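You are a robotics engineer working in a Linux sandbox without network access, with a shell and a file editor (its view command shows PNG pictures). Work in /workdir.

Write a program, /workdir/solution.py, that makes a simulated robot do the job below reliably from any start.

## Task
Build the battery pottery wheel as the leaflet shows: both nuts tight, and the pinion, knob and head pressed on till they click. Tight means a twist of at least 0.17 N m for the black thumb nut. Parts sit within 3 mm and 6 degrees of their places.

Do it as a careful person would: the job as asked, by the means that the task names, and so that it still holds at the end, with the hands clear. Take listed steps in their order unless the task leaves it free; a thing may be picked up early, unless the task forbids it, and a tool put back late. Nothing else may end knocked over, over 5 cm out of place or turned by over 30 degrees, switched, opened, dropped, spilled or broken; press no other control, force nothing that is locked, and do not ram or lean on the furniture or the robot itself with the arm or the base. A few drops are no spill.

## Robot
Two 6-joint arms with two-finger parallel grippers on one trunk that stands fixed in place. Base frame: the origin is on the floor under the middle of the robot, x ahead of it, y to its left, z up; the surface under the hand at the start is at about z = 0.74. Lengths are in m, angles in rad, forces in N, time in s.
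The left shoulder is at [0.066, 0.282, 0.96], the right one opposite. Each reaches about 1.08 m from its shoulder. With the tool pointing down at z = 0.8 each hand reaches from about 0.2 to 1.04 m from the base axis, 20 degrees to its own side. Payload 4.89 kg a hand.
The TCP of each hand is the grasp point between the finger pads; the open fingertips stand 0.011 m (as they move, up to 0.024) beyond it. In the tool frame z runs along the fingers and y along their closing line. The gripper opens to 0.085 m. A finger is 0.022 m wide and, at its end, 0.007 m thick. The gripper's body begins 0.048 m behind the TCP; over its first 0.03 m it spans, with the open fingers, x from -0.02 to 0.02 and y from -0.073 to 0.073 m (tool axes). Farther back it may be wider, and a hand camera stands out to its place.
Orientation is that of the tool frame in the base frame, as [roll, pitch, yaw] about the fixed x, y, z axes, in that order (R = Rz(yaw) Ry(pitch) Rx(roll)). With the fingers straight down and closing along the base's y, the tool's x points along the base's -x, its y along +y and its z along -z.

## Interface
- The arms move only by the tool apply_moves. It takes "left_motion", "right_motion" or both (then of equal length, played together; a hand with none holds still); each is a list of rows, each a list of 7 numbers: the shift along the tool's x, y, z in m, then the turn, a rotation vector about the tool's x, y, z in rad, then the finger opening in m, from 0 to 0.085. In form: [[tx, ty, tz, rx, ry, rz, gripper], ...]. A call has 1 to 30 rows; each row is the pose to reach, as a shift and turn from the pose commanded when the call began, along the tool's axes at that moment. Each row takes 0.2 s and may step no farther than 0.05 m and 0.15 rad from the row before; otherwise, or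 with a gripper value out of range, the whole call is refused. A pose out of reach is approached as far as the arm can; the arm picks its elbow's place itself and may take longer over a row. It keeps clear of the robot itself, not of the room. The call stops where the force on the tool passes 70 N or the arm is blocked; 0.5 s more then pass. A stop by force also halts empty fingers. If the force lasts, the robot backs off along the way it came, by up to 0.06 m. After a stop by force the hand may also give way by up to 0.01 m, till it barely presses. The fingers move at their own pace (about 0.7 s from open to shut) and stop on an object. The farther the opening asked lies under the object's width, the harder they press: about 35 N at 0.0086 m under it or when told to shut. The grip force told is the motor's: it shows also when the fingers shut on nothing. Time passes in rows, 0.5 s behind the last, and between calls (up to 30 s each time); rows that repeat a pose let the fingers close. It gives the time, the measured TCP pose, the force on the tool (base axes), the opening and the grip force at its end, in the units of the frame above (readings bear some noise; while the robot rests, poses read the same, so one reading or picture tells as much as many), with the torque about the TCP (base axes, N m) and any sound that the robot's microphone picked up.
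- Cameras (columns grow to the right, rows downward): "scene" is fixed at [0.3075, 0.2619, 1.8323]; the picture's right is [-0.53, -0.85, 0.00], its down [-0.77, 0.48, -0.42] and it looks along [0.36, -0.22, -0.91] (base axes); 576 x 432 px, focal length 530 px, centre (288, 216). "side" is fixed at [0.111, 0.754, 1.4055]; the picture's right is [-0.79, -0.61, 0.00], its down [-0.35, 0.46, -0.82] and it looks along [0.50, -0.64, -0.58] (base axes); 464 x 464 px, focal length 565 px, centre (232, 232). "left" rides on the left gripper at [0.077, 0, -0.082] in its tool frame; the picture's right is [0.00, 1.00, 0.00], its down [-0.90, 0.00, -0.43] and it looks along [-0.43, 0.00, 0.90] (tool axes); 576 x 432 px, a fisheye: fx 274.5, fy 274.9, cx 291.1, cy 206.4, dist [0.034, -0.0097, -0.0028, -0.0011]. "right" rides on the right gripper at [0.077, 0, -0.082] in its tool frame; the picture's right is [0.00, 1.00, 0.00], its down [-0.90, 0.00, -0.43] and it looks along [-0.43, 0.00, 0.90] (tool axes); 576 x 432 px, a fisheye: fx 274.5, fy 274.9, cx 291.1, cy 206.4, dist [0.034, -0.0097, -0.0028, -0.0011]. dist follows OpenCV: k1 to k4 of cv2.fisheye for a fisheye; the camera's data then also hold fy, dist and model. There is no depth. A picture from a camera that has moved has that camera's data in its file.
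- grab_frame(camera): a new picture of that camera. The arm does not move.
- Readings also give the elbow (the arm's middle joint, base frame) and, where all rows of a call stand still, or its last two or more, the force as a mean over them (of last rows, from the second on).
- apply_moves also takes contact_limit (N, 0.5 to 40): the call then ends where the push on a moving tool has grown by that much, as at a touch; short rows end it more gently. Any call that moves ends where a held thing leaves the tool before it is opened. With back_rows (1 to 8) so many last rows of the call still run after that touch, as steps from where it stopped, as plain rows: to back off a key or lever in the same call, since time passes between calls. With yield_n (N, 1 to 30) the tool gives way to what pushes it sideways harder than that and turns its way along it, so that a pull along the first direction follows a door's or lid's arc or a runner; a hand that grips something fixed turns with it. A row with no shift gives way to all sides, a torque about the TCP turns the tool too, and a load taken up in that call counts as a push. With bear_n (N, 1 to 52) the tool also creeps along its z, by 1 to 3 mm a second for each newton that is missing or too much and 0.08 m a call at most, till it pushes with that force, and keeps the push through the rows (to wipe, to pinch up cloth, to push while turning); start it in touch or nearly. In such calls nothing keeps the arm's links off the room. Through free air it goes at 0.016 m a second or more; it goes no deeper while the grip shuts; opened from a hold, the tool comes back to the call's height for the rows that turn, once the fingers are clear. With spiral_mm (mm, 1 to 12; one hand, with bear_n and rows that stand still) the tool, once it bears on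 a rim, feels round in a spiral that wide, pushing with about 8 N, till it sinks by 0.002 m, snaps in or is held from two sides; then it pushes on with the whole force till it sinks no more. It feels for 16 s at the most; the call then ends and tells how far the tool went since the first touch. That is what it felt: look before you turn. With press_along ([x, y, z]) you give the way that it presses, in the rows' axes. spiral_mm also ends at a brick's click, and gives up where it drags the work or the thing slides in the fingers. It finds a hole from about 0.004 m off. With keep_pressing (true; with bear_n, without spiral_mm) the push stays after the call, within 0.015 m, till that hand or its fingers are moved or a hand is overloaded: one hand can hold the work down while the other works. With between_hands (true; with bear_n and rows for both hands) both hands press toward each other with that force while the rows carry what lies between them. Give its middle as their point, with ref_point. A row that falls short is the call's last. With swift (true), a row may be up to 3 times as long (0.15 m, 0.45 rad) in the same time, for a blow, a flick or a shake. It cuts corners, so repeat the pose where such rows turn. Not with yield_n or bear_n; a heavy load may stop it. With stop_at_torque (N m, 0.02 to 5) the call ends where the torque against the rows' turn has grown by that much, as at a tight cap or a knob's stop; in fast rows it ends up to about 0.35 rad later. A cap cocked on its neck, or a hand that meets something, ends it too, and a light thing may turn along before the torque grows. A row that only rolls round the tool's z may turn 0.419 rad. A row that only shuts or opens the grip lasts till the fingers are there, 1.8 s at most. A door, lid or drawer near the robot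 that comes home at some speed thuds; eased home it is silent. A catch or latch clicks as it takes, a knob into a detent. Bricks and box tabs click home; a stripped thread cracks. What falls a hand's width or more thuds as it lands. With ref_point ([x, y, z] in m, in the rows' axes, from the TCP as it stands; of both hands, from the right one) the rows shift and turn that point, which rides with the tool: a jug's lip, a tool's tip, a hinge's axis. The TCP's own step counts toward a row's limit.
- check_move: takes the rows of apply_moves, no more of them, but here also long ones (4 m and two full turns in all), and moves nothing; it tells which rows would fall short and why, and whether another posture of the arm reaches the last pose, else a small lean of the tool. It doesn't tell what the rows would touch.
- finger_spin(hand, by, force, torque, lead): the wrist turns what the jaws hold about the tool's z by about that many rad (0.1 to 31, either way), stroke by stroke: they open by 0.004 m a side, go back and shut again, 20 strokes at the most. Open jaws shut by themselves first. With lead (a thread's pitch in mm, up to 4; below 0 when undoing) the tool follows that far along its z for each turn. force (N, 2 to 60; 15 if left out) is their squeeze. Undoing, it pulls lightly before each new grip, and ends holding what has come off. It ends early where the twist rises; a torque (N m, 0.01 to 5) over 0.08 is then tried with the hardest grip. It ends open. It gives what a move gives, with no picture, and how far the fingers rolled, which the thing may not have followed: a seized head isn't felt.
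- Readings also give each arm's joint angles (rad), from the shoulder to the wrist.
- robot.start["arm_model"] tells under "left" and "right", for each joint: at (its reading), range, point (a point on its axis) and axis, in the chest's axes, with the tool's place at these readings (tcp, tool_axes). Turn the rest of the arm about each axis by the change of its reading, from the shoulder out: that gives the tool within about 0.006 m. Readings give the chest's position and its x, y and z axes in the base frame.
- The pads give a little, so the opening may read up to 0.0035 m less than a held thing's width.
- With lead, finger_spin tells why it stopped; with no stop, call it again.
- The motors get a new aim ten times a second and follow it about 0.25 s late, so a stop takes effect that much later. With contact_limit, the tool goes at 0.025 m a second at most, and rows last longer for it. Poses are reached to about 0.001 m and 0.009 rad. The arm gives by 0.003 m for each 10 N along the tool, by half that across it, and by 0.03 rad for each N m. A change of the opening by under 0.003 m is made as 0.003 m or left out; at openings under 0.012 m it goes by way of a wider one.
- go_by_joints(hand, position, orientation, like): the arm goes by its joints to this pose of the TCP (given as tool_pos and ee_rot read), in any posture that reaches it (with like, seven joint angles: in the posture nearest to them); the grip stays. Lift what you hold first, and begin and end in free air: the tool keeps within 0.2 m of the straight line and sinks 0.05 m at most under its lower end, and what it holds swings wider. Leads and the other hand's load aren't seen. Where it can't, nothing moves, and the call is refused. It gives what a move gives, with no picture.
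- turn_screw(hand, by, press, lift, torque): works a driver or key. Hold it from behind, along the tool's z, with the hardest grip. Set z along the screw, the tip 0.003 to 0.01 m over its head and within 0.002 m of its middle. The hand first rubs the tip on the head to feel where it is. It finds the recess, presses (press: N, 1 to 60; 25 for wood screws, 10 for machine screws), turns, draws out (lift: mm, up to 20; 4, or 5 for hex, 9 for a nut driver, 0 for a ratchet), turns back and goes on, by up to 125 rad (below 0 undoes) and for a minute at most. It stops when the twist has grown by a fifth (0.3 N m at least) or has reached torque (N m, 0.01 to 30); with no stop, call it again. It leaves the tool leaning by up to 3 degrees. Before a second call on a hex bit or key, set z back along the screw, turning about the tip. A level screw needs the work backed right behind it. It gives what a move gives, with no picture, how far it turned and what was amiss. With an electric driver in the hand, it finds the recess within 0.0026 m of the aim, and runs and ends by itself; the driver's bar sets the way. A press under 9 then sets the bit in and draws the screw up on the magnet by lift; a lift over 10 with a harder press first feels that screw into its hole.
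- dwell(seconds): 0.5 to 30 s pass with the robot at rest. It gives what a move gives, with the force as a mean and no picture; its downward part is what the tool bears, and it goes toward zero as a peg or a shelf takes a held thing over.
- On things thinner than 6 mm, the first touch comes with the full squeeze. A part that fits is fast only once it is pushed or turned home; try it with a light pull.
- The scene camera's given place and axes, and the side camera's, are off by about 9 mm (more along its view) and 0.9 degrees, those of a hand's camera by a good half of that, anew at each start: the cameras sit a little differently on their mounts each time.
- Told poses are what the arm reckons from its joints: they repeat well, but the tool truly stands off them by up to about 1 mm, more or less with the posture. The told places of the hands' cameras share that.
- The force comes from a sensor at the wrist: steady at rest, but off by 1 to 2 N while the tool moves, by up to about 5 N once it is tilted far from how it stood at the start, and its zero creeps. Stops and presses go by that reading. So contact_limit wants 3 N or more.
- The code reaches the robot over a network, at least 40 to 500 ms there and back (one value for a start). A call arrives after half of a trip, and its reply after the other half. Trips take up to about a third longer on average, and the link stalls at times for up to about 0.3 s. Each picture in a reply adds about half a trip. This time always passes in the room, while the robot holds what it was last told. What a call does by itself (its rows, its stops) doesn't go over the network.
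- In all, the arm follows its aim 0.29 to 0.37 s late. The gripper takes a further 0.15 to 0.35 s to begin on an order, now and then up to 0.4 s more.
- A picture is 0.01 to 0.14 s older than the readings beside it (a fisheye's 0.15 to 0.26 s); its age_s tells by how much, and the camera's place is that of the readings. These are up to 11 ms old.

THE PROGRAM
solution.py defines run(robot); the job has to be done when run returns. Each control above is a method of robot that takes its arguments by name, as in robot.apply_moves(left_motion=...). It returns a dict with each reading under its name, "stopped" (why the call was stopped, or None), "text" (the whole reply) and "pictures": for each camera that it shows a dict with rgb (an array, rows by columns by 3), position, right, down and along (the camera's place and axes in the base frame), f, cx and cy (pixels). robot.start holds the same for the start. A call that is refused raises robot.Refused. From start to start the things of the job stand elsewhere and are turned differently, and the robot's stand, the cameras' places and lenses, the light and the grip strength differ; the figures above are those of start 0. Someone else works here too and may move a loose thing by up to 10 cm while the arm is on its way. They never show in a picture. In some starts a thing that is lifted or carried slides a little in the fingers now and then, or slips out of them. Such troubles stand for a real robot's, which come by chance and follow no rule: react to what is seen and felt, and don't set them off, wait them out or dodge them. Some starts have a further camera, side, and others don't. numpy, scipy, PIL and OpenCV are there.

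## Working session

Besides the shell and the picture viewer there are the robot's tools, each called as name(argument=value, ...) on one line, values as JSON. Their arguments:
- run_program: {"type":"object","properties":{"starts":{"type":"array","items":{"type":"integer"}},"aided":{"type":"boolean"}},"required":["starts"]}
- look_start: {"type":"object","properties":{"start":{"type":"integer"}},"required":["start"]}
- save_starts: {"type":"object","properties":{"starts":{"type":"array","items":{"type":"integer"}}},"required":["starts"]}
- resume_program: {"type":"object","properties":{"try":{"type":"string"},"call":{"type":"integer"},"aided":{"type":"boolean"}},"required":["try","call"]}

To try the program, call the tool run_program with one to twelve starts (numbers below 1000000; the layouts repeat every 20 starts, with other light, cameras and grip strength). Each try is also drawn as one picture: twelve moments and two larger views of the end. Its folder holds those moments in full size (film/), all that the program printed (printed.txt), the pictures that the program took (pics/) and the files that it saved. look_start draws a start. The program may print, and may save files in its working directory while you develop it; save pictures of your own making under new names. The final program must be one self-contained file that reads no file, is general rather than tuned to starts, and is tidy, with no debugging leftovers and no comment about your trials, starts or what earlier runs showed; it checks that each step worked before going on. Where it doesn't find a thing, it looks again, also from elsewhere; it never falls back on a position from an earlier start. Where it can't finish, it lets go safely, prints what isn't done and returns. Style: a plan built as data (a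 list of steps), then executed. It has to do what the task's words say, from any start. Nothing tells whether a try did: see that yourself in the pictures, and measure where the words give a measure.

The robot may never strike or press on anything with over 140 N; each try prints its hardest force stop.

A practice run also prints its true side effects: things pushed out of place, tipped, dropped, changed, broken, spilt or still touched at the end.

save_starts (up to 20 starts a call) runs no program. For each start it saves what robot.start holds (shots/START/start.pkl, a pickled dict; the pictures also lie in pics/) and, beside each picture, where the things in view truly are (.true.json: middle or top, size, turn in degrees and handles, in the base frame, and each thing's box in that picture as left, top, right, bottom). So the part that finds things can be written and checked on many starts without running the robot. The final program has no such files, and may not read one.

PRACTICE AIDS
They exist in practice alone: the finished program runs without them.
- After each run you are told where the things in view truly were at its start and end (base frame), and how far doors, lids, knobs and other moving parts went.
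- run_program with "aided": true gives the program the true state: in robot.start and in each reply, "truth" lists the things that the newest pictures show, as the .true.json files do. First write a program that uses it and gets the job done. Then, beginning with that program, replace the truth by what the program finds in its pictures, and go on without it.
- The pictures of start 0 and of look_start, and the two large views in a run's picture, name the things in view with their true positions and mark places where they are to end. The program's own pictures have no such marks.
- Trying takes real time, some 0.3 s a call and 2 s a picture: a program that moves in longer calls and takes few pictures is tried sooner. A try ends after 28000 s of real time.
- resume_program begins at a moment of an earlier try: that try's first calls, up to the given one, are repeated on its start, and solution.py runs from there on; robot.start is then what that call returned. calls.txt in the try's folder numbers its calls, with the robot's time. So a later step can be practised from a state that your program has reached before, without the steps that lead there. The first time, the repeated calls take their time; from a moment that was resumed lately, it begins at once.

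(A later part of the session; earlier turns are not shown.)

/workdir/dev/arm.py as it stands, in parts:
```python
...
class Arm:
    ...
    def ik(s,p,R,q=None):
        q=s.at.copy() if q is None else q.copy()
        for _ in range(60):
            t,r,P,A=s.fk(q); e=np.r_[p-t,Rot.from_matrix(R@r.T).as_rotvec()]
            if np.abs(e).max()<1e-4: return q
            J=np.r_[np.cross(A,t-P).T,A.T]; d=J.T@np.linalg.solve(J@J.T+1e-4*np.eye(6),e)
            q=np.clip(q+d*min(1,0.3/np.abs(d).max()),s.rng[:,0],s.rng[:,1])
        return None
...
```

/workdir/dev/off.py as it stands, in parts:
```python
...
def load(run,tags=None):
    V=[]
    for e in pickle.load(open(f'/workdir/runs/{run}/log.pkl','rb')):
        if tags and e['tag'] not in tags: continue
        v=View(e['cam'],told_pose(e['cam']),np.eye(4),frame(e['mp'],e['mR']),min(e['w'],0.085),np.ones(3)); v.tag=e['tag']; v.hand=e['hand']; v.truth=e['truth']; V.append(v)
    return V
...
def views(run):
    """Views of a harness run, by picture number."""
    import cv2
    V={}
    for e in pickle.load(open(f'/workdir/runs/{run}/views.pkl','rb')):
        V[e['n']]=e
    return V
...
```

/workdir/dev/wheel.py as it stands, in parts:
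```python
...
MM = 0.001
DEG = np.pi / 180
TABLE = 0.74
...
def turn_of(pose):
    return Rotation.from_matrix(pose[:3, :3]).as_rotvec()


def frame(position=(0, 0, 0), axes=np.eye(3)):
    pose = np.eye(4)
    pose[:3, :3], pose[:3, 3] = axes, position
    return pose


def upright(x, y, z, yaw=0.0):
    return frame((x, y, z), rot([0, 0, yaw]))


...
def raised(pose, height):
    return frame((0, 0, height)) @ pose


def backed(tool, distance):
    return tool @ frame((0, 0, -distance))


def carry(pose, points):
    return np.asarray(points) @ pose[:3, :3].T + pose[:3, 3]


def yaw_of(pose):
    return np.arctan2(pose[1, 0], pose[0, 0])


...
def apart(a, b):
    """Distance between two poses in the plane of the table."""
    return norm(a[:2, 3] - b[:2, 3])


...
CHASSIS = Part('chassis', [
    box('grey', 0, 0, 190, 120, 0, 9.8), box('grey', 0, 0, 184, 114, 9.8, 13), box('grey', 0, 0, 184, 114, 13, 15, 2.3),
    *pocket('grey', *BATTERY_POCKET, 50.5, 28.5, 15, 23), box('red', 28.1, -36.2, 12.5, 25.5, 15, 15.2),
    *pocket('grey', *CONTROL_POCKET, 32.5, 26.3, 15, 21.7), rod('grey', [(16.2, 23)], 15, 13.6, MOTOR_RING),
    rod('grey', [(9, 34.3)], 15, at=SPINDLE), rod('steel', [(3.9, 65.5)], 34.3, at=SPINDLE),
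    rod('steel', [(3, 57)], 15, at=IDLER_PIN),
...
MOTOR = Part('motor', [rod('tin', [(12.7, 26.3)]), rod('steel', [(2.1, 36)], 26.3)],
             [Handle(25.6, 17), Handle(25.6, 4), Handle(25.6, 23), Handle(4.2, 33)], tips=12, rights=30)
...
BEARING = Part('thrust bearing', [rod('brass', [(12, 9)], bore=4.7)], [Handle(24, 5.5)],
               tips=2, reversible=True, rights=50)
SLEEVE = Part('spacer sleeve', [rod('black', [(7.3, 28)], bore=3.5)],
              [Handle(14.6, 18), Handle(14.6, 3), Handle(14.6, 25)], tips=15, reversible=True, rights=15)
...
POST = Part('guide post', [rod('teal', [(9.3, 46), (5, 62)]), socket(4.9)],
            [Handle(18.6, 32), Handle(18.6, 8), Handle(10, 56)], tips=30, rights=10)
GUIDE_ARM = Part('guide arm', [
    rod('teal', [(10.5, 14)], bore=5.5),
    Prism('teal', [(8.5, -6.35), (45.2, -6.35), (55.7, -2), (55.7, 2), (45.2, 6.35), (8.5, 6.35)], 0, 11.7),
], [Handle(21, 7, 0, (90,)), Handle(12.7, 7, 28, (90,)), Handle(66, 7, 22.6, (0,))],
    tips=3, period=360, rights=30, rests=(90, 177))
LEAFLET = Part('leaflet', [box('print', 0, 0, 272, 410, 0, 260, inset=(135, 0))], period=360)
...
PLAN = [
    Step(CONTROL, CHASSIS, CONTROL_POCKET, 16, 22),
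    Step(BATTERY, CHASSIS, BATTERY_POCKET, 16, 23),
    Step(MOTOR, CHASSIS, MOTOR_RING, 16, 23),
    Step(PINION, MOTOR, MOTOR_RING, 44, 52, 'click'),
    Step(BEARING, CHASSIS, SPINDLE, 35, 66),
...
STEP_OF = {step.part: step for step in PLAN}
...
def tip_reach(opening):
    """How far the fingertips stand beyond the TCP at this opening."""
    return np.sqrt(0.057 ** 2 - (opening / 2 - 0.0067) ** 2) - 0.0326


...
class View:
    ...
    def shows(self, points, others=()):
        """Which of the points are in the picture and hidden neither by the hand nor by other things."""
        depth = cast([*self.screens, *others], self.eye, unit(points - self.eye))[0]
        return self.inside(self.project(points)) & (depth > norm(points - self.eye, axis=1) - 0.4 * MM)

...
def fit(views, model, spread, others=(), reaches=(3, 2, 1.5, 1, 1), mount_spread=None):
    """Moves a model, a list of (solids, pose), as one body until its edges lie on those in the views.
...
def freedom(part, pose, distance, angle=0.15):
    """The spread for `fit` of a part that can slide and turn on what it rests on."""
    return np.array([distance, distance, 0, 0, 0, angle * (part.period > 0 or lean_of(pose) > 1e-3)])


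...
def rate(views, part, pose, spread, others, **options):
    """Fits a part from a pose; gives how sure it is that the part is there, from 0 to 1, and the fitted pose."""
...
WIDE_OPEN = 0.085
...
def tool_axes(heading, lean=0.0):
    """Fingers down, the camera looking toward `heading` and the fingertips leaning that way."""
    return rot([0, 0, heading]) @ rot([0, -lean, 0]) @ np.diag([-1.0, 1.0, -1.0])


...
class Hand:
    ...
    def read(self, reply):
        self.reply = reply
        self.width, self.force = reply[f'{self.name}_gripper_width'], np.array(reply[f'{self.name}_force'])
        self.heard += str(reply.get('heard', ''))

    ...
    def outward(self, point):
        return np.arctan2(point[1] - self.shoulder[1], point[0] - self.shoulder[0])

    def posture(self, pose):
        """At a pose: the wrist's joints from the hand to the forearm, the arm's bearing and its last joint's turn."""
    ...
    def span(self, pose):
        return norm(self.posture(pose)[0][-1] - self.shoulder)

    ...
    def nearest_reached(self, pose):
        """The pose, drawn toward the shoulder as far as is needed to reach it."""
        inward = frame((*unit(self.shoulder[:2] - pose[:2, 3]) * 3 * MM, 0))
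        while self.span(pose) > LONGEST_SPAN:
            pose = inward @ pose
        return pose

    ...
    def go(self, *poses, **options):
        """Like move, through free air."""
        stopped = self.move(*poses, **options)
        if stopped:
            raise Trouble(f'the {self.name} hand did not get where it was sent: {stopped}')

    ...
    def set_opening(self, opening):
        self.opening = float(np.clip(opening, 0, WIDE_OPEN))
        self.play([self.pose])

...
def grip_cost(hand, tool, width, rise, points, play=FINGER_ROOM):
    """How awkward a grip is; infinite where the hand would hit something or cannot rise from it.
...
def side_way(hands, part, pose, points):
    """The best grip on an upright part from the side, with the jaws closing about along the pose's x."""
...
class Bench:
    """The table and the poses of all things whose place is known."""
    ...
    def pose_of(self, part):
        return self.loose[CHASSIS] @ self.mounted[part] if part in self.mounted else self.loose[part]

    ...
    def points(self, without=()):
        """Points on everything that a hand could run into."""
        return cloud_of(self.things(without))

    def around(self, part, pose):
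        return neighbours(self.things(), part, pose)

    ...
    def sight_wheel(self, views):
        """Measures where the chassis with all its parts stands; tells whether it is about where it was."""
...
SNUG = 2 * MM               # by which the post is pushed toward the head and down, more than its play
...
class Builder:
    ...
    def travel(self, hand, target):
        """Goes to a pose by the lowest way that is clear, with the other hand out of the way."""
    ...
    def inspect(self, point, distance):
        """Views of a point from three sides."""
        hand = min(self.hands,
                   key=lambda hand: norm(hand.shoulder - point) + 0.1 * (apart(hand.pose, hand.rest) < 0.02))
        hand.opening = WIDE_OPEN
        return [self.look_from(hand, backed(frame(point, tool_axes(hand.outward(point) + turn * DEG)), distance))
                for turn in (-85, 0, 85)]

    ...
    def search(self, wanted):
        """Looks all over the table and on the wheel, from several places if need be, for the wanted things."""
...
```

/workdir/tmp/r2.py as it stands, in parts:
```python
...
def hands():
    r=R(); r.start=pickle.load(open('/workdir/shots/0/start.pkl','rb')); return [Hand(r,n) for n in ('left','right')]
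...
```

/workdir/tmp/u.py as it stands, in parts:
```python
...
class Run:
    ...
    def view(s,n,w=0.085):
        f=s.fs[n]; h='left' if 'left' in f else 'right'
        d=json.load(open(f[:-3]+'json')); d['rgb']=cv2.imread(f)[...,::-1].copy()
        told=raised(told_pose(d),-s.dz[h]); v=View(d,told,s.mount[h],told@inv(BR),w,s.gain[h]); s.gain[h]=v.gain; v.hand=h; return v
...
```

View /workdir/tmp/a.png

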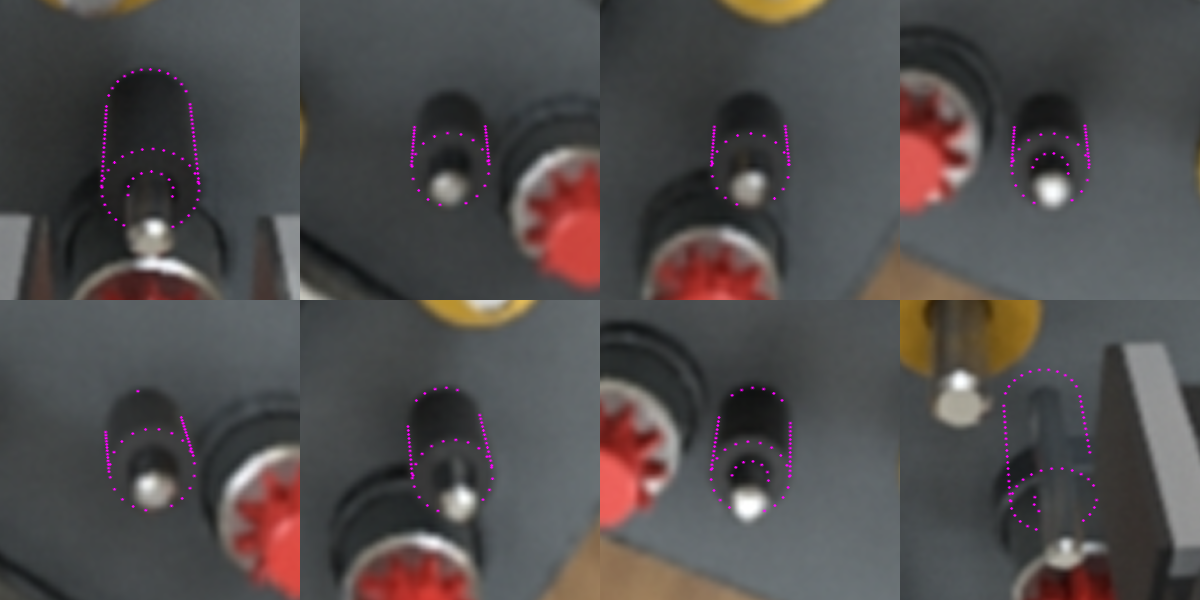

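```bash
cd /workdir; python - <<'E'
import glob,re,collections
D=collections.defaultdict(list)
for f in sorted(glob.glob('runs/0*/notes.txt')):
    if f<'runs/015': continue
    name=None
    for l in open(f):
        m=re.search(r'\] see ([a-z ]+) ',l)
        if m: name=m.group(1)
        m=re.search(r'\] placed (\S+) (\S+) \[',l)
        if m: D[name].append((round(float(m.group(2)),2),round(float(m.group(1)),3)))
for k,v in D.items(): print(k,len(v),sorted(v)[:5])
E
cat > tmp/u2.py <<'E'
from u import *
# seat hypothesis in free-hand views of the harness runs: support when present / absent
import collections
S=collections.defaultdict(lambda:([],[]))
ALL=[CHASSIS,LEAFLET]+[st.part for st in PLAN]
for run in sys.argv[1:]:
    ck=pickle.load(open(f'/workdir/runs/{run}/ck.pkl','rb')); V=views(run); keys=sorted(ck)
    es=[e for e in V.values() if e['w']>0.08 and e['call']>keys[min(3,len(keys)-1)]]
    i=0
    while i<len(es)-2:
        g=es[i:i+3]
        if g[2]['n']-g[0]['n']!=2 or len({e['hand'] for e in g})>1 or max(e['tool'][2,3] for e in g)>1.0: i+=1; continue
        i+=3
        nxt=[k for k in keys if k>=g[2]['call']]; prv=[k for k in keys if k<g[0]['call']]
        if not nxt: continue
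        c=ck[nxt[0]]; b=Bench(); b.table=c['table']; b.loose={ALL[k]:T for k,T in c['loose'].items()}; b.mounted={ALL[k]:T for k,T in c['mounted'].items()}
        if CHASSIS not in b.loose: continue
        W=[view(run,e) for e in g]
        if not b.sight_wheel(W): continue
        todo=[st for st in PLAN if st.part not in b.mounted]
        done=[st for st in PLAN if st.part in b.mounted]
        for st,present in [(s,1) for s in done[-2:] if not (s.part in (SLEEVE,BEARING,MOTOR) and s is not done[-1])]+[(s,0) for s in todo[:1]]:
            seat=b.pose_of(st.part) if present else b.seat(st)
            if not present and st.part in b.loose and apart(b.loose[st.part],seat)<0.01: continue
            others=b.around(st.part,seat)
            if np.mean([w.shows(carry(seat,st.part.cloud[::5])).mean() for w in W])<0.6: continue
            rating,pose=rate(W,st.part,seat,freedom(st.part,seat,0.001),others)
            sup=fit(W,[(st.part.solids,pose)],freedom(st.part,pose,0.001),others,reaches=(1,))[1]
            S[st.part.name][present].append((round(float(sup),2),round(float(rating),3)))
for k,(a,p) in S.items(): print(k,'absent',len(a),sorted(a)[-3:],max([x[1] for x in a],default=0),'present',len(p),sorted(p)[:3])
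E
cd tmp; time python u2.py 012_start0 012_start3 012_start13 012_start17 018_start41 018_start43 018_start52 018_start55
```

```text
speed control 12 [(0.45, 0.32), (0.47, 0.3), (0.51, 0.35), (0.54, 0.34), (0.54, 0.39)]
battery pack 12 [(0.73, 0.58), (0.76, 0.63), (0.78, 0.62), (0.78, 0.68), (0.79, 0.56)]
motor 12 [(0.42, 0.091), (0.42, 0.14), (0.43, 0.002), (0.44, 0.11), (0.44, 0.12)]
pinion 12 [(0.3, 0.27), (0.39, 0.34), (0.4, 0.35), (0.42, 0.37), (0.44, 0.4)]
thrust bearing 12 [(0.5, 0.25), (0.51, 0.11), (0.57, 0.37), (0.59, 0.16), (0.6, 0.26)]
spacer sleeve 12 [(0.28, 0.001), (0.46, 0.098), (0.51, 0.1), (0.51, 0.12), (0.53, 0.077)]
idler gear 12 [(0.42, 0.38), (0.47, 0.43), (0.48, 0.43), (0.5, 0.42), (0.53, 0.46)]
spindle gear 12 [(0.47, 0.4), (0.48, 0.4), (0.5, 0.36), (0.5, 0.37), (0.51, 0.38)]
cover 24 [(0.39, 0.35), (0.46, 0.36), (0.46, 0.41), (0.49, 0.41), (0.49, 0.44)]
speed knob 12 [(0.1, 0.016), (0.1, 0.05), (0.13, 0.056), (0.13, 0.069), (0.14, 0.075)]
thumb nut 32 [(0.54, 0.26), (0.57, 0.25), (0.57, 0.34), (0.6, 0.34), (0.6, 0.34)]
slip pan 16 [(0.11, 0.09), (0.16, 0.37), (0.2, 0.16), (0.22, 0.17), (0.22, 0.21)]
wheel head 9 [(0.39, 0.35), (0.52, 0.47), (0.58, 0.53), (0.58, 0.54), (0.59, 0.53)]
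guide post 56 [(0.3, 0.2), (0.34, 0.28), (0.36, 0.23), (0.37, 0.3), (0.39, 0.32)]
guide arm 18 [(0.15, 0.0), (0.31, 0.25), (0.35, 0.27), (0.35, 0.28), (0.36, 0.27)]
speed control absent 3 [(0.07, 0.0), (0.07, 0.0), (0.08, 0.0)] 0.0 present 54 [(0.39, 0.279), (0.44, 0.302), (0.44, 0.33)]
battery pack absent 18 [(0.16, 0.0), (0.17, 0.0), (0.2, 0.0)] 0.0 present 100 [(0.52, 0.278), (0.52, 0.294), (0.52, 0.381)]
motor absent 72 [(0.11, 0.0), (0.12, 0.0), (0.12, 0.0)] 0.0 present 36 [(0.38, 0.0), (0.38, 0.002), (0.41, 0.0)]
pinion absent 33 [(0.07, 0.0), (0.07, 0.0), (0.07, 0.0)] 0.0 present 12 [(0.37, 0.216), (0.39, 0.332), (0.41, 0.366)]
thrust bearing absent 10 [(0.1, 0.0), (0.12, 0.0), (0.14, 0.0)] 0.0 present 27 [(0.6, 0.481), (0.61, 0.429), (0.61, 0.5)]
cover absent 2 [(0.08, 0.0), (0.09, 0.0)] 0.0 present 21 [(0.59, 0.546), (0.6, 0.54), (0.62, 0.559)]
speed knob absent 0 [] 0 present 49 [(0.29, 0.053), (0.31, 0.06), (0.33, 0.146)]
thumb nut absent 34 [(0.09, 0.0), (0.09, 0.0), (0.1, 0.0)] 0.0 present 15 [(0.25, 0.013), (0.34, 0.012), (0.47, 0.348)]
slip pan absent 0 [] 0 present 11 [(0.44, 0.302), (0.46, 0.305), (0.47, 0.307)]
guide post absent 0 [] 0 present 20 [(0.31, 0.149), (0.33, 0.167), (0.34, 0.173)]
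spacer sleeve absent 3 [(0.03, 0.0), (0.07, 0.0), (0.07, 0.0)] 0.0 present 1 [(0.5, 0.149)]
idler gear absent 1 [(0.06, 0.0)] 0.0 present 12 [(0.44, 0.162), (0.46, 0.366), (0.5, 0.173)]
spindle gear absent 9 [(0.05, 0.0), (0.05, 0.0), (0.06, 0.0)] 0.0 present 3 [(0.34, 0.25), (0.63, 0.515), (0.64, 0.518)]
wheel head absent 0 [] 0 present 17 [(0.48, 0.443), (0.5, 0.201), (0.5, 0.446)]
real	5m19.324s
user	5m17.497s
sys	0m0.759s
```

```bash
cd /workdir; cat tmp/s4.py; cat tmp/s1.py; cat dev/arm.py; cat tmp/ed.py; sed -n 312,340p runs/028_start63/calls.txt; cat runs/028_start63/printed.txt; ls runs/028_start63/film; ls runs/028_start63/pics | tail -12; python -c "
import pickle,pprint;d=pickle.load(open('shots/0/start.pkl','rb'));pprint.pprint(d['arm_model'],width=200,compact=True)"
```

```text
import sys,json,glob; sys.path.insert(0,'dev'); import harness,pickle
from wheel import *
class R: pass
r=R(); r.start=pickle.load(open(f'shots/3/start.pkl','rb')); b=Builder(r); bench=b.bench; bench.loose[CHASSIS]=upright(.725,.042,TABLE,-93*DEG)
bench.loose[LEAFLET]=upright(1.08,0,TABLE,0)
for st in PLAN: bench.mounted[st.part]=st.seat
step=PLAN[-1]; foot = upright(*bench.seat(STEP_OF[POST])[:3, 3], yaw_of(bench.seat(step))) @ frame((2*MM, 0, 0))
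w=side_way(b.hands[:1],POST,foot,bench.points([POST])); h=w.hand
print(w.cost,side_way(b.hands[1:],POST,foot,bench.points([POST])).cost)
def play(poses,**k):
    for p in poses:
        J,be,tw=h.posture(p); print(p[:3,3].round(3),'z',p[:3,2].round(2),'bear %.0f twist %.2f sing %.0f'%(be/DEG,tw,np.degrees(np.arccos(abs(p[:3,2]@[-np.sin(be),np.cos(be),0])))),J[:,2].round(2))
    h.pose=poses[-1]
h.play=play; b.hands[1].pose=b.hands[1].rest
h.pose=backed(w.pick,0.055); h.opening=WIDE_OPEN
pt=carry(bench.pose_of(GUIDE_ARM),GUIDE_ARM.middle)
b.travel(h,backed(frame(pt,tool_axes(h.outward(pt)-85*DEG)),0.12))
import sys,json,glob; sys.path.insert(0,'dev'); import harness,pickle
from wheel import *
class R: pass
for s in range(20):
    r=R(); r.start=pickle.load(open(f'shots/{s}/start.pkl','rb'))
    ts=[t for f in glob.glob(f'shots/{s}/pics/*.true.json') for t in (lambda j: j if isinstance(j,list) else j['things'])(json.load(open(f))) if 'chassis' in t['name']]
    t=ts[0]; b=Builder(r); bench=b.bench; bench.loose[CHASSIS]=upright(*t['centre'][:2],TABLE,t['yaw']*DEG)
    bench.loose[LEAFLET]=upright(1.08,0,TABLE,0)
    for st in PLAN: bench.mounted[st.part]=st.seat
    bench.mounted[GUIDE_ARM]=STEP_OF[GUIDE_ARM].seat@frame((3*MM,0,1.5*MM),rot([0,8*DEG,0]))
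    pts=bench.points([POST,LEAFLET]); step=PLAN[-1]
    foot = upright(*bench.seat(STEP_OF[POST])[:3, 3], yaw_of(bench.seat(step))) @ frame((SNUG, 0, 0))
    w=side_way(b.hands,POST,foot,pts); h=w.hand; L=inv(foot)@w.pick; mid=backed(L,-(tip_reach(w.width)-6*MM))
    c=[]
    for turn, lean, height in product((90, -90, 70, -70, 110, -110), (55, 62, -55, -62), (22, 24, 26)):
        pick=backed(foot @ frame((0, 0, height * MM), tool_axes(turn * DEG, lean * DEG)), tip_reach(w.width) - 6 * MM)
        c+=[(round(float(g),1),h.name[0],turn,lean,height,round(float(h.span(pick)),2)) for h in b.hands if (g:=grip_cost(h,pick,w.width,.04,pts,w.play))<np.inf]
    seen={}
    for x in sorted(c): seen.setdefault(x[1:3],x)
    print(s,list(seen.values()))
import numpy as np
from scipy.spatial.transform import Rotation as Rot
def rv(w):
    t=np.linalg.norm(w)
    if t<1e-12: return np.eye(3)
    k=np.asarray(w)/t; K=np.array([[0,-k[2],k[1]],[k[2],0,-k[0]],[-k[1],k[0],0]])
    return np.eye(3)+np.sin(t)*K+(1-np.cos(t))*K@K
class Arm:
    def __init__(s,start,n):
        m=start['arm_model'][n]; s.j=[0,1,3,4,5,6]
        s.at=np.array(m['at'])[s.j]; s.pt=np.array(m['point'])[s.j]+start['chest position']; s.ax=np.array(m['axis'])[s.j]; s.rng=np.array(m['range'])[s.j]
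        s.tcp=np.array(m['tcp'])+start['chest position']; s.R=np.array(m['tool_axes']).T
    def fk(s,q):
        R=np.eye(3);t=np.zeros(3);P=[];A=[]
        for i in range(6):
            P.append(R@s.pt[i]+t);A.append(R@s.ax[i]); r=rv(s.ax[i]*(q[i]-s.at[i])); t=t+R@(s.pt[i]-r@s.pt[i]); R=R@r
        return R@s.tcp+t,R@s.R,np.array(P),np.array(A)
    def ik(s,p,R,q=None):
        q=s.at.copy() if q is None else q.copy()
        for _ in range(60):
            t,r,P,A=s.fk(q); e=np.r_[p-t,Rot.from_matrix(R@r.T).as_rotvec()]
            if np.abs(e).max()<1e-4: return q
            J=np.r_[np.cross(A,t-P).T,A.T]; d=J.T@np.linalg.solve(J@J.T+1e-4*np.eye(6),e)
            q=np.clip(q+d*min(1,0.3/np.abs(d).max()),s.rng[:,0],s.rng[:,1])
        return None
DOWN=np.diag([-1.,1,-1])
def sub(path,a,b,n=1):
    path=path if '/' in path else __import__('glob').glob(f'/workdir/dev/src/{path}*')[0]
    s=open(path).read(); assert s.count(a)>=1,(path,a); open(path,'w').write(s.replace(a,b) if n==0 else s.replace(a,b,n))
def between(path,a,b,new):
    path=path if '/' in path else __import__('glob').glob(f'/workdir/dev/src/{path}*')[0]
    s=open(path).read(); i=s.index(a); j=s.index(b,i) if b else len(s); open(path,'w').write(s[:i]+new+s[j:])
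312 892.9 s grab_frame
313 896.3 s apply_moves
314 896.4 s grab_frame
315 901.7 s apply_moves
316 906.9 s apply_moves
317 908.9 s apply_moves
318 908.9 s grab_frame
319 912.4 s apply_moves
320 913.8 s apply_moves
321 915.1 s apply_moves
322 916.5 s apply_moves
323 917.6 s apply_moves
324 918.6 s apply_moves
325 920.8 s apply_moves
326 921.5 s apply_moves
327 922.5 s apply_moves
328 923.6 s apply_moves
329 924.9 s apply_moves
330 925.9 s apply_moves
331 926.8 s apply_moves
332 927.7 s apply_moves
333 928.7 s apply_moves
334 929.6 s apply_moves
335 930.6 s apply_moves
336 931.5 s apply_moves
337 932.4 s apply_moves
Stopped: the left hand did not get where it was sent: the arm fell short. Not put in: guide arm.
The hands could not be cleared: the left hand did not get where it was sent: the arm fell short
00_0s.png
01_34s.png
02_71s.png
03_120s.png
04_156s.png
05_195s.png
06_245s.png
07_313s.png
08_390s.png
09_558s.png
10_790s.png
11_932s.png
337_right.json
337_right.png
340_right.json
340_right.png
350_right.json
350_right.png
352_right.json
352_right.png
354_right.json
354_right.png
358_left.json
358_left.png
{'left': {'at': [-0.04241, 0.3625, 0.0, 1.40359, 1.76558, 1.57045, -0.04224],
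          'axis': [[0.0, 0.0, -1.0], [-0.0423, 0.9991, 0.0], [0.0, 0.0, 0.0], [-0.0423, 0.9991, 0.0], [0.0423, -0.9991, 0.0], [0.9991, 0.0423, -0.0005], [0.0005, 0.0003, 1.0]],
          'point': [[0.06, 0.42, 0.0], [0.0658, 0.2821, 0.0], [0.0658, 0.2821, 0.0], [0.2109, 0.4194, 0.3974], [0.5951, 0.4357, 0.3213], [0.6005, 0.3088, 0.3213], [0.7003, 0.313, 0.2212]],
          'range': [[-2.96706, 2.96706], [-1.65806, 1.95477], [0.0, 0.0], [0.03491, 2.86234], [-1.15192, 4.76475], [-2.96706, 2.96706], [-3.05433, 3.05433]],
          'slides': [False, False, False, False, False, False, False],
          'tcp': [0.7002, 0.3129, 0.0792],
          'tool_axes': [[-1.0, -0.0001, 0.0005], [-0.0001, 1.0, -0.0003], [-0.0005, -0.0003, -1.0]]},
 'right': {'at': [0.16493, 0.12846, 0.0, 1.74306, 1.87169, 1.57062, 0.16581],
           'axis': [[0.0, 0.0, 1.0], [-0.1642, 0.9864, 0.0], [0.0, 0.0, 0.0], [-0.1642, 0.9864, 0.0], [0.1642, -0.9864, 0.0], [-0.9864, -0.1642, -0.0001], [0.0001, 0.0002, -1.0]],
           'point': [[0.06, -0.42, 0.0], [0.0373, -0.2839, 0.0], [0.0373, -0.2839, 0.0], [0.1126, -0.4042, 0.4215], [0.4819, -0.3427, 0.3054], [0.4611, -0.2174, 0.3054], [0.5597, -0.201, 0.2054]],
           'range': [[-2.96706, 2.96706], [-1.65806, 1.95477], [0.0, 0.0], [0.03491, 2.86234], [-1.15192, 4.76475], [-2.96706, 2.96706], [-3.05433, 3.05433]],
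           'slides': [False, False, False, False, False, False, False],
           'tcp': [0.5597, -0.2009, 0.0633],
           'tool_axes': [[-1.0, 0.0008, -0.0001], [0.0008, 1.0, 0.0002], [0.0001, 0.0002, -1.0]]}}
```

```bash
cd /workdir; cat > tmp/s5.py <<'E'
import sys,json,glob; sys.path.insert(0,'dev'); import harness,pickle
from wheel import *
from arm import Arm
class R: pass
r=R(); r.start=pickle.load(open(f'shots/3/start.pkl','rb')); b=Builder(r); bench=b.bench; bench.loose[CHASSIS]=upright(.725,.042,TABLE,-93*DEG)
bench.loose[LEAFLET]=upright(1.08,0,TABLE,0)
for st in PLAN: bench.mounted[st.part]=st.seat
step=PLAN[-1]; foot = upright(*bench.seat(STEP_OF[POST])[:3, 3], yaw_of(bench.seat(step))) @ frame((2*MM, 0, 0))
w=side_way(b.hands[:1],POST,foot,bench.points([POST])); h=w.hand
A=Arm(r.start,'left'); q=[None]
def play(poses,**k):
    print('--')
    for p in poses:
        n=A.ik(p[:3,3],p[:3,:3],q[0]); J,be,tw=h.posture(p)
        print(p[:3,3].round(3),'z',p[:3,2].round(2),'twist %.2f sing %.0f span %.2f'%(tw,np.degrees(np.arccos(abs(p[:3,2]@[-np.sin(be),np.cos(be),0]))),h.span(p)),None if n is None else n.round(2))
        if n is not None: q[0]=n
    h.pose=poses[-1]
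h.play=play; b.hands[1].pose=b.hands[1].rest
h.pose=h.rest; h.opening=0.03
b.travel(h,backed(w.pick,0.055)); h.go(w.pick); h.go(backed(w.pick,0.055)); h.opening=WIDE_OPEN
pt=carry(bench.pose_of(GUIDE_ARM),GUIDE_ARM.middle)
print(b.inspect.__name__, [norm(x.shoulder-pt) for x in b.hands])
b.travel(h,backed(frame(pt,tool_axes(h.outward(pt)-85*DEG)),0.12))
E
python tmp/s5.py; cat runs/028_start63/pics/358_left.json
```

```text
--
[0.4  0.52 1.  ] z [ 0.  0. -1.] twist 0.62 sing 90 span 0.36 [-0.67 -0.35  2.22  1.88  1.57 -0.62]
[0.42 0.48 1.  ] z [ 0.  0. -1.] twist 0.44 sing 90 span 0.37 [-0.54 -0.31  2.2   1.89  1.57 -0.44]
[0.45 0.44 1.  ] z [ 0.  0. -1.] twist 0.26 sing 90 span 0.39 [-0.41 -0.26  2.16  1.91  1.57 -0.26]
[0.47 0.4  1.  ] z [ 0.  0. -1.] twist 0.09 sing 90 span 0.40 [-0.29 -0.2   2.12  1.92  1.57 -0.09]
[0.49 0.36 1.  ] z [ 0.  0. -1.] twist -0.07 sing 90 span 0.42 [-0.18 -0.13  2.06  1.94  1.57  0.07]
[0.51 0.32 1.  ] z [ 0.  0. -1.] twist -0.22 sing 90 span 0.44 [-0.08 -0.05  2.    1.94  1.57  0.22]
[0.53 0.28 1.  ] z [ 0.  0. -1.] twist -0.36 sing 90 span 0.47 [0.01 0.02 1.92 1.94 1.57 0.36]
[0.56 0.24 1.  ] z [ 0.  0. -1.] twist -0.49 sing 90 span 0.50 [0.09 0.1  1.84 1.94 1.57 0.49]
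[0.58 0.2  1.  ] z [ 0.  0. -1.] twist -0.60 sing 90 span 0.53 [0.16 0.18 1.74 1.93 1.57 0.6 ]
[0.6  0.16 1.  ] z [ 0.  0. -1.] twist -0.72 sing 90 span 0.56 [0.22 0.27 1.64 1.9  1.57 0.72]
[0.62 0.12 1.  ] z [ 0.  0. -1.] twist -0.82 sing 90 span 0.59 [0.28 0.35 1.52 1.87 1.57 0.82]
[0.64 0.08 1.  ] z [ 0.  0. -1.] twist -0.92 sing 90 span 0.63 [0.33 0.44 1.39 1.83 1.57 0.92]
[0.67 0.04 1.  ] z [ 0.  0. -1.] twist -1.01 sing 90 span 0.66 [0.37 0.54 1.25 1.78 1.57 1.01]
[0.69 0.   1.  ] z [ 0.  0. -1.] twist -1.10 sing 90 span 0.70 [0.41 0.64 1.08 1.72 1.57 1.1 ]
[ 0.71 -0.04  1.  ] z [ 0.  0. -1.] twist -1.19 sing 90 span 0.74 [0.45 0.76 0.89 1.64 1.57 1.19]
[ 0.71 -0.04  1.  ] z [ 0.  0. -1.] twist -1.19 sing 90 span 0.74 [0.45 0.76 0.89 1.64 1.57 1.19]
[ 0.71 -0.04  1.  ] z [ 0.1   0.09 -0.99] twist -1.22 sing 83 span 0.73 [0.48 0.74 0.93 1.72 1.7  1.22]
[ 0.71 -0.04  1.  ] z [ 0.2   0.18 -0.96] twist -1.26 sing 75 span 0.72 [0.52 0.73 0.98 1.79 1.83 1.26]
[ 0.71 -0.04  1.  ] z [ 0.29  0.27 -0.92] twist -1.28 sing 68 span 0.71 [0.56 0.73 1.02 1.85 1.96 1.28]
[ 0.71 -0.04  1.  ] z [ 0.38  0.35 -0.86] twist -1.31 sing 60 span 0.71 [0.6  0.73 1.05 1.92 2.1  1.31]
[ 0.71 -0.04  1.  ] z [ 0.46  0.42 -0.78] twist -1.32 sing 52 span 0.70 [0.63 0.74 1.09 1.98 2.23 1.32]
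[ 0.71 -0.04  1.  ] z [ 0.53  0.49 -0.69] twist -1.34 sing 44 span 0.69 [0.66 0.76 1.12 2.05 2.37 1.34]
[ 0.71 -0.04  1.  ] z [ 0.6   0.55 -0.58] twist -1.34 sing 36 span 0.69 [0.69 0.78 1.15 2.12 2.5  1.34]
[ 0.71 -0.04  1.  ] z [ 0.65  0.6  -0.47] twist -1.33 sing 29 span 0.68 [0.71 0.82 1.17 2.2  2.64 1.33]
[ 0.71 -0.04  1.  ] z [ 0.65  0.6  -0.47] twist -1.33 sing 29 span 0.68 [0.71 0.82 1.17 2.2  2.64 1.33]
[ 0.71 -0.04  0.95] z [ 0.65  0.6  -0.47] twist -1.33 sing 29 span 0.67 [0.71 0.87 1.2  2.28 2.64 1.33]
[ 0.71 -0.04  0.91] z [ 0.65  0.6  -0.47] twist -1.33 sing 29 span 0.67 [0.71 0.92 1.22 2.36 2.64 1.33]
[ 0.71 -0.04  0.86] z [ 0.65  0.6  -0.47] twist -1.33 sing 29 span 0.67 [0.71 0.99 1.23 2.43 2.64 1.33]
--
[ 0.73 -0.02  0.85] z [ 0.65  0.6  -0.47] twist -1.27 sing 29 span 0.67 [0.68 1.02 1.23 2.51 2.63 1.27]
[ 0.74 -0.01  0.84] z [ 0.65  0.6  -0.47] twist -1.21 sing 30 span 0.67 [0.65 1.05 1.22 2.59 2.62 1.21]
--
[ 0.73 -0.02  0.85] z [ 0.65  0.6  -0.47] twist -1.27 sing 29 span 0.67 [0.68 1.02 1.23 2.51 2.63 1.27]
[ 0.71 -0.04  0.86] z [ 0.65  0.6  -0.47] twist -1.33 sing 29 span 0.67 [0.71 0.99 1.23 2.43 2.64 1.33]
inspect [np.float64(0.8004137478110579), np.float64(0.8260724336913364)]
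--
[ 0.71 -0.04  0.9 ] z [ 0.65  0.6  -0.47] twist -1.33 sing 29 span 0.67 [0.71 0.93 1.22 2.37 2.64 1.33]
[ 0.71 -0.04  0.94] z [ 0.65  0.6  -0.47] twist -1.33 sing 29 span 0.67 [0.71 0.88 1.21 2.31 2.64 1.33]
[ 0.71 -0.04  0.98] z [ 0.65  0.6  -0.47] twist -1.33 sing 29 span 0.68 [0.71 0.84 1.19 2.24 2.64 1.33]
[ 0.71 -0.04  0.98] z [ 0.65  0.6  -0.47] twist -1.33 sing 29 span 0.68 [0.71 0.84 1.19 2.24 2.64 1.33]
[ 0.71 -0.04  0.98] z [ 0.6   0.55 -0.58] twist -1.34 sing 36 span 0.68 [0.69 0.8  1.17 2.16 2.5  1.34]
[ 0.71 -0.04  0.98] z [ 0.53  0.49 -0.69] twist -1.34 sing 44 span 0.69 [0.66 0.78 1.15 2.09 2.37 1.34]
[ 0.71 -0.04  0.98] z [ 0.46  0.42 -0.78] twist -1.32 sing 52 span 0.69 [0.63 0.76 1.12 2.03 2.23 1.32]
[ 0.71 -0.04  0.98] z [ 0.38  0.35 -0.86] twist -1.31 sing 60 span 0.70 [0.6  0.74 1.09 1.97 2.1  1.31]
[ 0.71 -0.04  0.98] z [ 0.29  0.27 -0.92] twist -1.28 sing 68 span 0.71 [0.56 0.74 1.05 1.9  1.96 1.28]
[ 0.71 -0.04  0.98] z [ 0.2   0.18 -0.96] twist -1.26 sing 75 span 0.71 [0.52 0.74 1.02 1.84 1.83 1.26]
[ 0.71 -0.04  0.98] z [ 0.1   0.09 -0.99] twist -1.22 sing 83 span 0.72 [0.48 0.75 0.98 1.77 1.7  1.22]
[ 0.71 -0.04  0.98] z [-0.  0. -1.] twist -1.19 sing 90 span 0.73 [0.45 0.76 0.93 1.69 1.57 1.19]
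[ 0.71 -0.04  0.98] z [-0.  0. -1.] twist -1.19 sing 90 span 0.73 [0.45 0.76 0.93 1.69 1.57 1.19]
[ 0.71 -0.04  0.98] z [ 0.  0. -1.] twist -1.05 sing 90 span 0.73 [0.44 0.76 0.93 1.69 1.57 1.05]
[ 0.71 -0.03  0.98] z [ 0.  0. -1.] twist -0.90 sing 90 span 0.73 [0.44 0.76 0.93 1.69 1.57 0.9 ]
[ 0.71 -0.03  0.98] z [ 0.  0. -1.] twist -0.76 sing 90 span 0.73 [0.43 0.76 0.93 1.69 1.57 0.76]
[ 0.72 -0.03  0.98] z [ 0.  0. -1.] twist -0.62 sing 90 span 0.73 [0.43 0.76 0.93 1.7  1.57 0.62]
[ 0.72 -0.02  0.98] z [ 0.  0. -1.] twist -0.48 sing 90 span 0.73 [0.42 0.76 0.94 1.7  1.57 0.48]
[ 0.72 -0.02  0.98] z [ 0.  0. -1.] twist -0.34 sing 90 span 0.73 [0.42 0.76 0.94 1.7  1.57 0.34]
[ 0.72 -0.02  0.98] z [ 0.  0. -1.] twist -0.19 sing 90 span 0.73 [0.41 0.76 0.94 1.7  1.57 0.19]
[ 0.72 -0.01  0.98] z [ 0.  0. -1.] twist -0.05 sing 90 span 0.73 [0.41 0.76 0.94 1.7  1.57 0.05]
[ 0.73 -0.01  0.98] z [ 0.  0. -1.] twist 0.09 sing 90 span 0.73 [ 0.4   0.76  0.94  1.7   1.57 -0.09]
[ 0.73 -0.01  0.98] z [ 0.  0. -1.] twist 0.23 sing 90 span 0.73 [ 0.4   0.76  0.94  1.7   1.57 -0.23]
[ 0.73 -0.    0.98] z [ 0.  0. -1.] twist 0.37 sing 90 span 0.73 [ 0.39  0.76  0.94  1.7   1.57 -0.37]
[ 0.73 -0.    0.98] z [ 0.  0. -1.] twist 0.52 sing 90 span 0.73 [ 0.39  0.76  0.94  1.7   1.57 -0.52]
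[0.73 0.   0.98] z [ 0.  0. -1.] twist 0.66 sing 90 span 0.73 [ 0.38  0.76  0.94  1.7   1.57 -0.66]
[0.74 0.01 0.98] z [ 0.  0. -1.] twist 0.80 sing 90 span 0.73 [ 0.38  0.76  0.94  1.7   1.57 -0.8 ]
[0.74 0.01 0.98] z [ 0.  0. -1.] twist 0.94 sing 90 span 0.73 [ 0.37  0.76  0.94  1.7   1.57 -0.94]
[0.74 0.01 0.98] z [ 0.  0. -1.] twist 1.09 sing 90 span 0.73 [ 0.37  0.76  0.94  1.7   1.57 -1.08]
[0.74 0.01 0.98] z [ 0.  0. -1.] twist 1.23 sing 90 span 0.73 [ 0.37  0.76  0.94  1.7   1.57 -1.23]
[0.74 0.02 0.98] z [ 0.  0. -1.] twist 1.37 sing 90 span 0.73 [ 0.36  0.76  0.93  1.7   1.57 -1.37]
[0.75 0.02 0.98] z [ 0.  0. -1.] twist 1.51 sing 90 span 0.73 [ 0.36  0.76  0.93  1.69  1.57 -1.51]
[0.75 0.03 0.98] z [ 0.  0. -1.] twist 1.65 sing 90 span 0.73 [ 0.35  0.76  0.93  1.69  1.57 -1.65]
{"position": [0.6227, -0.105, 0.8357], "right": [-0.6344, 0.7731, 0.0036], "down": [0.0329, 0.0224, 0.9992], "along": [0.7723, 0.634, -0.0397], "f": 274.5, "cx": 291.1, "cy": 206.4, "fy": 274.9, "dist": [0.034, -0.0097, -0.0028, -0.0011], "model": "fisheye", "age_s": 0.17}
```

View /workdir/runs/028_start63/film/11_932s.png

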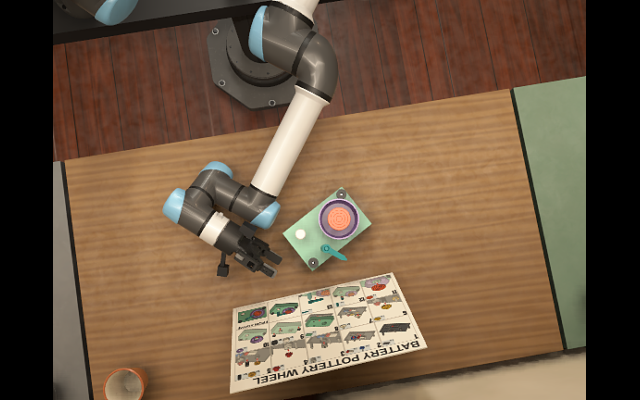

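```bash
cd /workdir; cat > tmp/s6.py <<'E'
import sys,json,glob; sys.path.insert(0,'dev'); import harness,pickle
from wheel import *
class R: pass
out=[]
for s in range(20):
    r=R(); r.start=pickle.load(open(f'shots/{s}/start.pkl','rb'))
    ts=[t for f in glob.glob(f'shots/{s}/pics/*.true.json') for t in (lambda j: j if isinstance(j,list) else j['things'])(json.load(open(f))) if 'chassis' in t['name']]
    t=ts[0]; b=Builder(r); bench=b.bench; bench.loose[CHASSIS]=upright(*t['centre'][:2],TABLE,t['yaw']*DEG)
    bench.loose[LEAFLET]=upright(1.08,0,TABLE,0)
    for st in PLAN: bench.mounted[st.part]=st.seat
    pts=bench.points([POST]); step=PLAN[-1]; w=18.6*MM
    foot = upright(*bench.seat(STEP_OF[POST])[:3, 3], yaw_of(bench.seat(step))) @ frame((SNUG, 0, 0))
    row=[]
    for h,turn,lean in product(b.hands,(70,-70),(55,62)):
        best=min(((grip_cost(h,p,w,.04,pts,.01)+8*max(0,.58-h.span(p)),p) for z in (24,26) for p in [backed(foot @ frame((0, 0, z * MM), tool_axes(turn * DEG, lean * DEG)), tip_reach(w) - 6 * MM)]),key=lambda x:x[0])
        if best[0]<np.inf:
            p=best[1]; be=h.posture(p)[1]; side=-h.side*(p[:3,2]@[-np.sin(be),np.cos(be),0])
            row.append(f'{h.name[0]}{turn}/{lean} c{best[0]:.1f} w2={np.degrees(np.arccos(side)):.0f} sp{h.span(p):.2f}')
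            out.append((s,h.name,turn,lean,p,bench.loose[CHASSIS],best[0]))
    print(s,' | '.join(row))
pickle.dump(out,open('tmp/sides.pkl','wb')); print(len(out))
E
python tmp/s6.py
```

```text
0 l70/55 c8.9 w2=125 sp0.33 | l70/62 c8.8 w2=130 sp0.34 | l-70/55 c7.8 w2=51 sp0.53 | r70/55 c7.7 w2=119 sp0.50 | r70/62 c7.7 w2=123 sp0.50
1 l-70/55 c7.2 w2=142 sp0.62 | l-70/62 c7.1 w2=149 sp0.62 | r-70/55 c6.9 w2=72 sp0.61 | r-70/62 c6.9 w2=70 sp0.61
2 l-70/55 c7.4 w2=145 sp0.72 | l-70/62 c7.4 w2=152 sp0.73 | r-70/55 c7.8 w2=58 sp0.46 | r-70/62 c7.7 w2=54 sp0.46
3 l-70/55 c7.2 w2=143 sp0.67 | l-70/62 c7.2 w2=150 sp0.67 | r-70/55 c7.2 w2=68 sp0.53 | r-70/62 c7.2 w2=65 sp0.53
4 l70/55 c7.8 w2=108 sp0.48 | l70/62 c7.8 w2=110 sp0.48 | l-70/55 c9.7 w2=55 sp0.77 | r70/55 c7.2 w2=116 sp0.67 | r70/62 c7.2 w2=119 sp0.67
5 l70/55 c7.5 w2=36 sp0.68 | l70/62 c7.5 w2=29 sp0.67
6 l-70/55 c7.1 w2=131 sp0.63 | l-70/62 c7.0 w2=136 sp0.64 | r-70/55 c6.9 w2=90 sp0.57 | r-70/62 c7.0 w2=90 sp0.56
7 l-70/55 c7.6 w2=67 sp0.49 | l-70/62 c7.6 w2=65 sp0.48 | r70/55 c7.6 w2=35 sp0.74 | r70/62 c7.6 w2=28 sp0.74 | r-70/55 c7.3 w2=142 sp0.75 | r-70/62 c7.3 w2=149 sp0.75
8 l70/55 c8.4 w2=124 sp0.40 | l70/62 c8.3 w2=129 sp0.41 | l-70/55 c7.5 w2=49 sp0.60 | l-70/62 c7.5 w2=46 sp0.62 | r70/55 c7.9 w2=117 sp0.48 | r70/62 c7.8 w2=120 sp0.48
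9 l-70/55 c7.2 w2=142 sp0.69 | l-70/62 c7.2 w2=149 sp0.69 | r-70/55 c7.0 w2=69 sp0.57 | r-70/62 c7.0 w2=67 sp0.57
10 l70/55 c8.2 w2=141 sp0.49 | l70/62 c8.1 w2=146 sp0.50 | l-70/55 c9.5 w2=36 sp0.25 | l-70/62 c9.5 w2=29 sp0.24 | r70/55 c8.1 w2=59 sp0.44 | r70/62 c8.1 w2=55 sp0.44 | r-70/55 c7.7 w2=131 sp0.77 | r-70/62 c8.6 w2=135 sp0.79
11 l-70/55 c7.2 w2=144 sp0.61 | l-70/62 c7.2 w2=151 sp0.61 | r-70/55 c7.2 w2=70 sp0.54 | r-70/62 c7.2 w2=67 sp0.54
12 l-70/55 c7.2 w2=142 sp0.64 | l-70/62 c7.2 w2=149 sp0.64 | r-70/55 c6.9 w2=71 sp0.60 | r-70/62 c6.9 w2=69 sp0.59
13 l-70/55 c7.3 w2=144 sp0.71 | l-70/62 c7.3 w2=151 sp0.71 | r-70/55 c7.2 w2=63 sp0.54 | r-70/62 c7.2 w2=60 sp0.54
14 l-70/55 c7.3 w2=145 sp0.61 | l-70/62 c7.3 w2=151 sp0.61 | r-70/55 c8.1 w2=61 sp0.42 | r-70/62 c8.0 w2=57 sp0.42
15 l-70/55 c7.3 w2=144 sp0.74 | l-70/62 c7.3 w2=151 sp0.74 | r-70/55 c7.0 w2=60 sp0.61 | r-70/62 c7.0 w2=57 sp0.61
16 l70/55 c8.0 w2=96 sp0.45 | l70/62 c7.9 w2=97 sp0.45 | r70/55 c7.3 w2=126 sp0.69 | r70/62 c7.3 w2=130 sp0.69
17 l-70/55 c7.3 w2=83 sp0.52 | l-70/62 c7.3 w2=82 sp0.52 | r70/55 c7.7 w2=38 sp0.72 | r70/62 c7.7 w2=32 sp0.73 | r-70/55 c7.1 w2=137 sp0.65 | r-70/62 c7.1 w2=142 sp0.65
18 l-70/55 c7.3 w2=144 sp0.68 | l-70/62 c7.3 w2=151 sp0.69 | r-70/55 c7.1 w2=65 sp0.56 | r-70/62 c7.1 w2=62 sp0.56
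19 l-70/55 c7.2 w2=142 sp0.64 | l-70/62 c7.2 w2=149 sp0.64 | r-70/55 c6.9 w2=71 sp0.60 | r-70/62 c6.9 w2=69 sp0.60
90
```

```bash
cd /workdir; cat >> dev/exp.py <<'E'
def sides(robot,pick=None,up=0.10):
    import pickle
    from arm import Arm
    L=pickle.load(open('/workdir/tmp/sides.pkl','rb')); b=Builder(robot); bench=b.bench
    k=int(abs(robot.start['left_tool_pos'][0])*1e4); k=KEYS.get(k,0)
    L=[x for x in L if pick(x)] if pick else L[k::4]
    log=open('sides.txt','w'); Q={}; AR={h.name:Arm(robot.start,h.name) for h in b.hands}; bad=[]
    def jo(h): return np.array(h.reply[f'{h.name}_joint angles'])
    for h in b.hands:
        def play(poses,h=h,orig=h.play,**o):
            for f in range(0,len(poses),22):
                batch=poses[f:f+22]
                rows=[[*map(float,(*s[:3,3],*turn_of(s),h.opening))] for s in inv(h.pose)@np.array(batch)]
                t=robot.check_move(**{f'{h.name}_motion':rows})['text']; q0=jo(h); c0=h.reply['clock']
                st=orig(batch,**o); q=q0[[0,1,3,4,5,6]]
                for p in batch: q=AR[h.name].ik(p[:3,3],p[:3,:3],q) if q is not None else None
                dev=None if q is None else float(abs(q-jo(h)[[0,1,3,4,5,6]]).max())
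                odd=st or 'every row is in reach' not in t or dev is None or dev>0.1
                print('  ','ODD' if odd else '',len(batch),round(h.opening,3),round(h.reply['clock']-c0,1),jo(h).round(2),dev and round(dev,2),st,t[:400] if odd else '',h.reply['text'][:300] if st else '',file=log,flush=True)
                if odd: bad.append(1)
                if st: return st
        h.play=play
    for s,name,turn,lean,p,ch,cost in L:
        h=next(h for h in b.hands if h.name==name); print(s,name,turn,lean,file=log,flush=True); bad.clear()
        bench.loose={CHASSIS:raised(ch,up)}; bench.mounted={st.part:st.seat for st in PLAN}; p=raised(p,up)
        pt=carry(bench.pose_of(GUIDE_ARM),GUIDE_ARM.middle)
        try:
            h.opening=0.0286; b.travel(h,backed(p,0.055)); h.go(p); h.set_opening(0.0186); h.set_opening(0.0286); h.go(backed(p,0.055)); h.opening=WIDE_OPEN
            b.travel(h,h.nearest_reached(backed(frame(pt,tool_axes(h.outward(pt)-85*DEG)),0.12)))
        except Trouble as e:
            try:
                h.read(robot.go_by_joints(hand=name,position=[0.5,0.4*h.side,1.1],orientation=[np.pi,0,np.pi],like=robot.start[f'{name}_joint angles'])); h.pose=h.measured
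            except robot.Refused as e: print('refused',e); break
        if bad: print('odd',s,name,turn,lean)
    print('done',len(L))
E
python - <<'E' >> dev/exp.py
import pickle
print('KEYS=',{int(abs(pickle.load(open(f'/workdir/shots/{s}/start.pkl','rb'))['left_tool_pos'][0])*1e4):k for k,s in enumerate((0,1,2,3))})
E
tail -1 dev/exp.py
cat > solution.py <<'E'
import sys; sys.path.insert(0,'/workdir/dev')
import harness, exp
def run(robot): harness.run(robot, exp.sides)
E
```

```text
KEYS= {7005: 0, 4833: 1, 5242: 2, 6361: 3}
```

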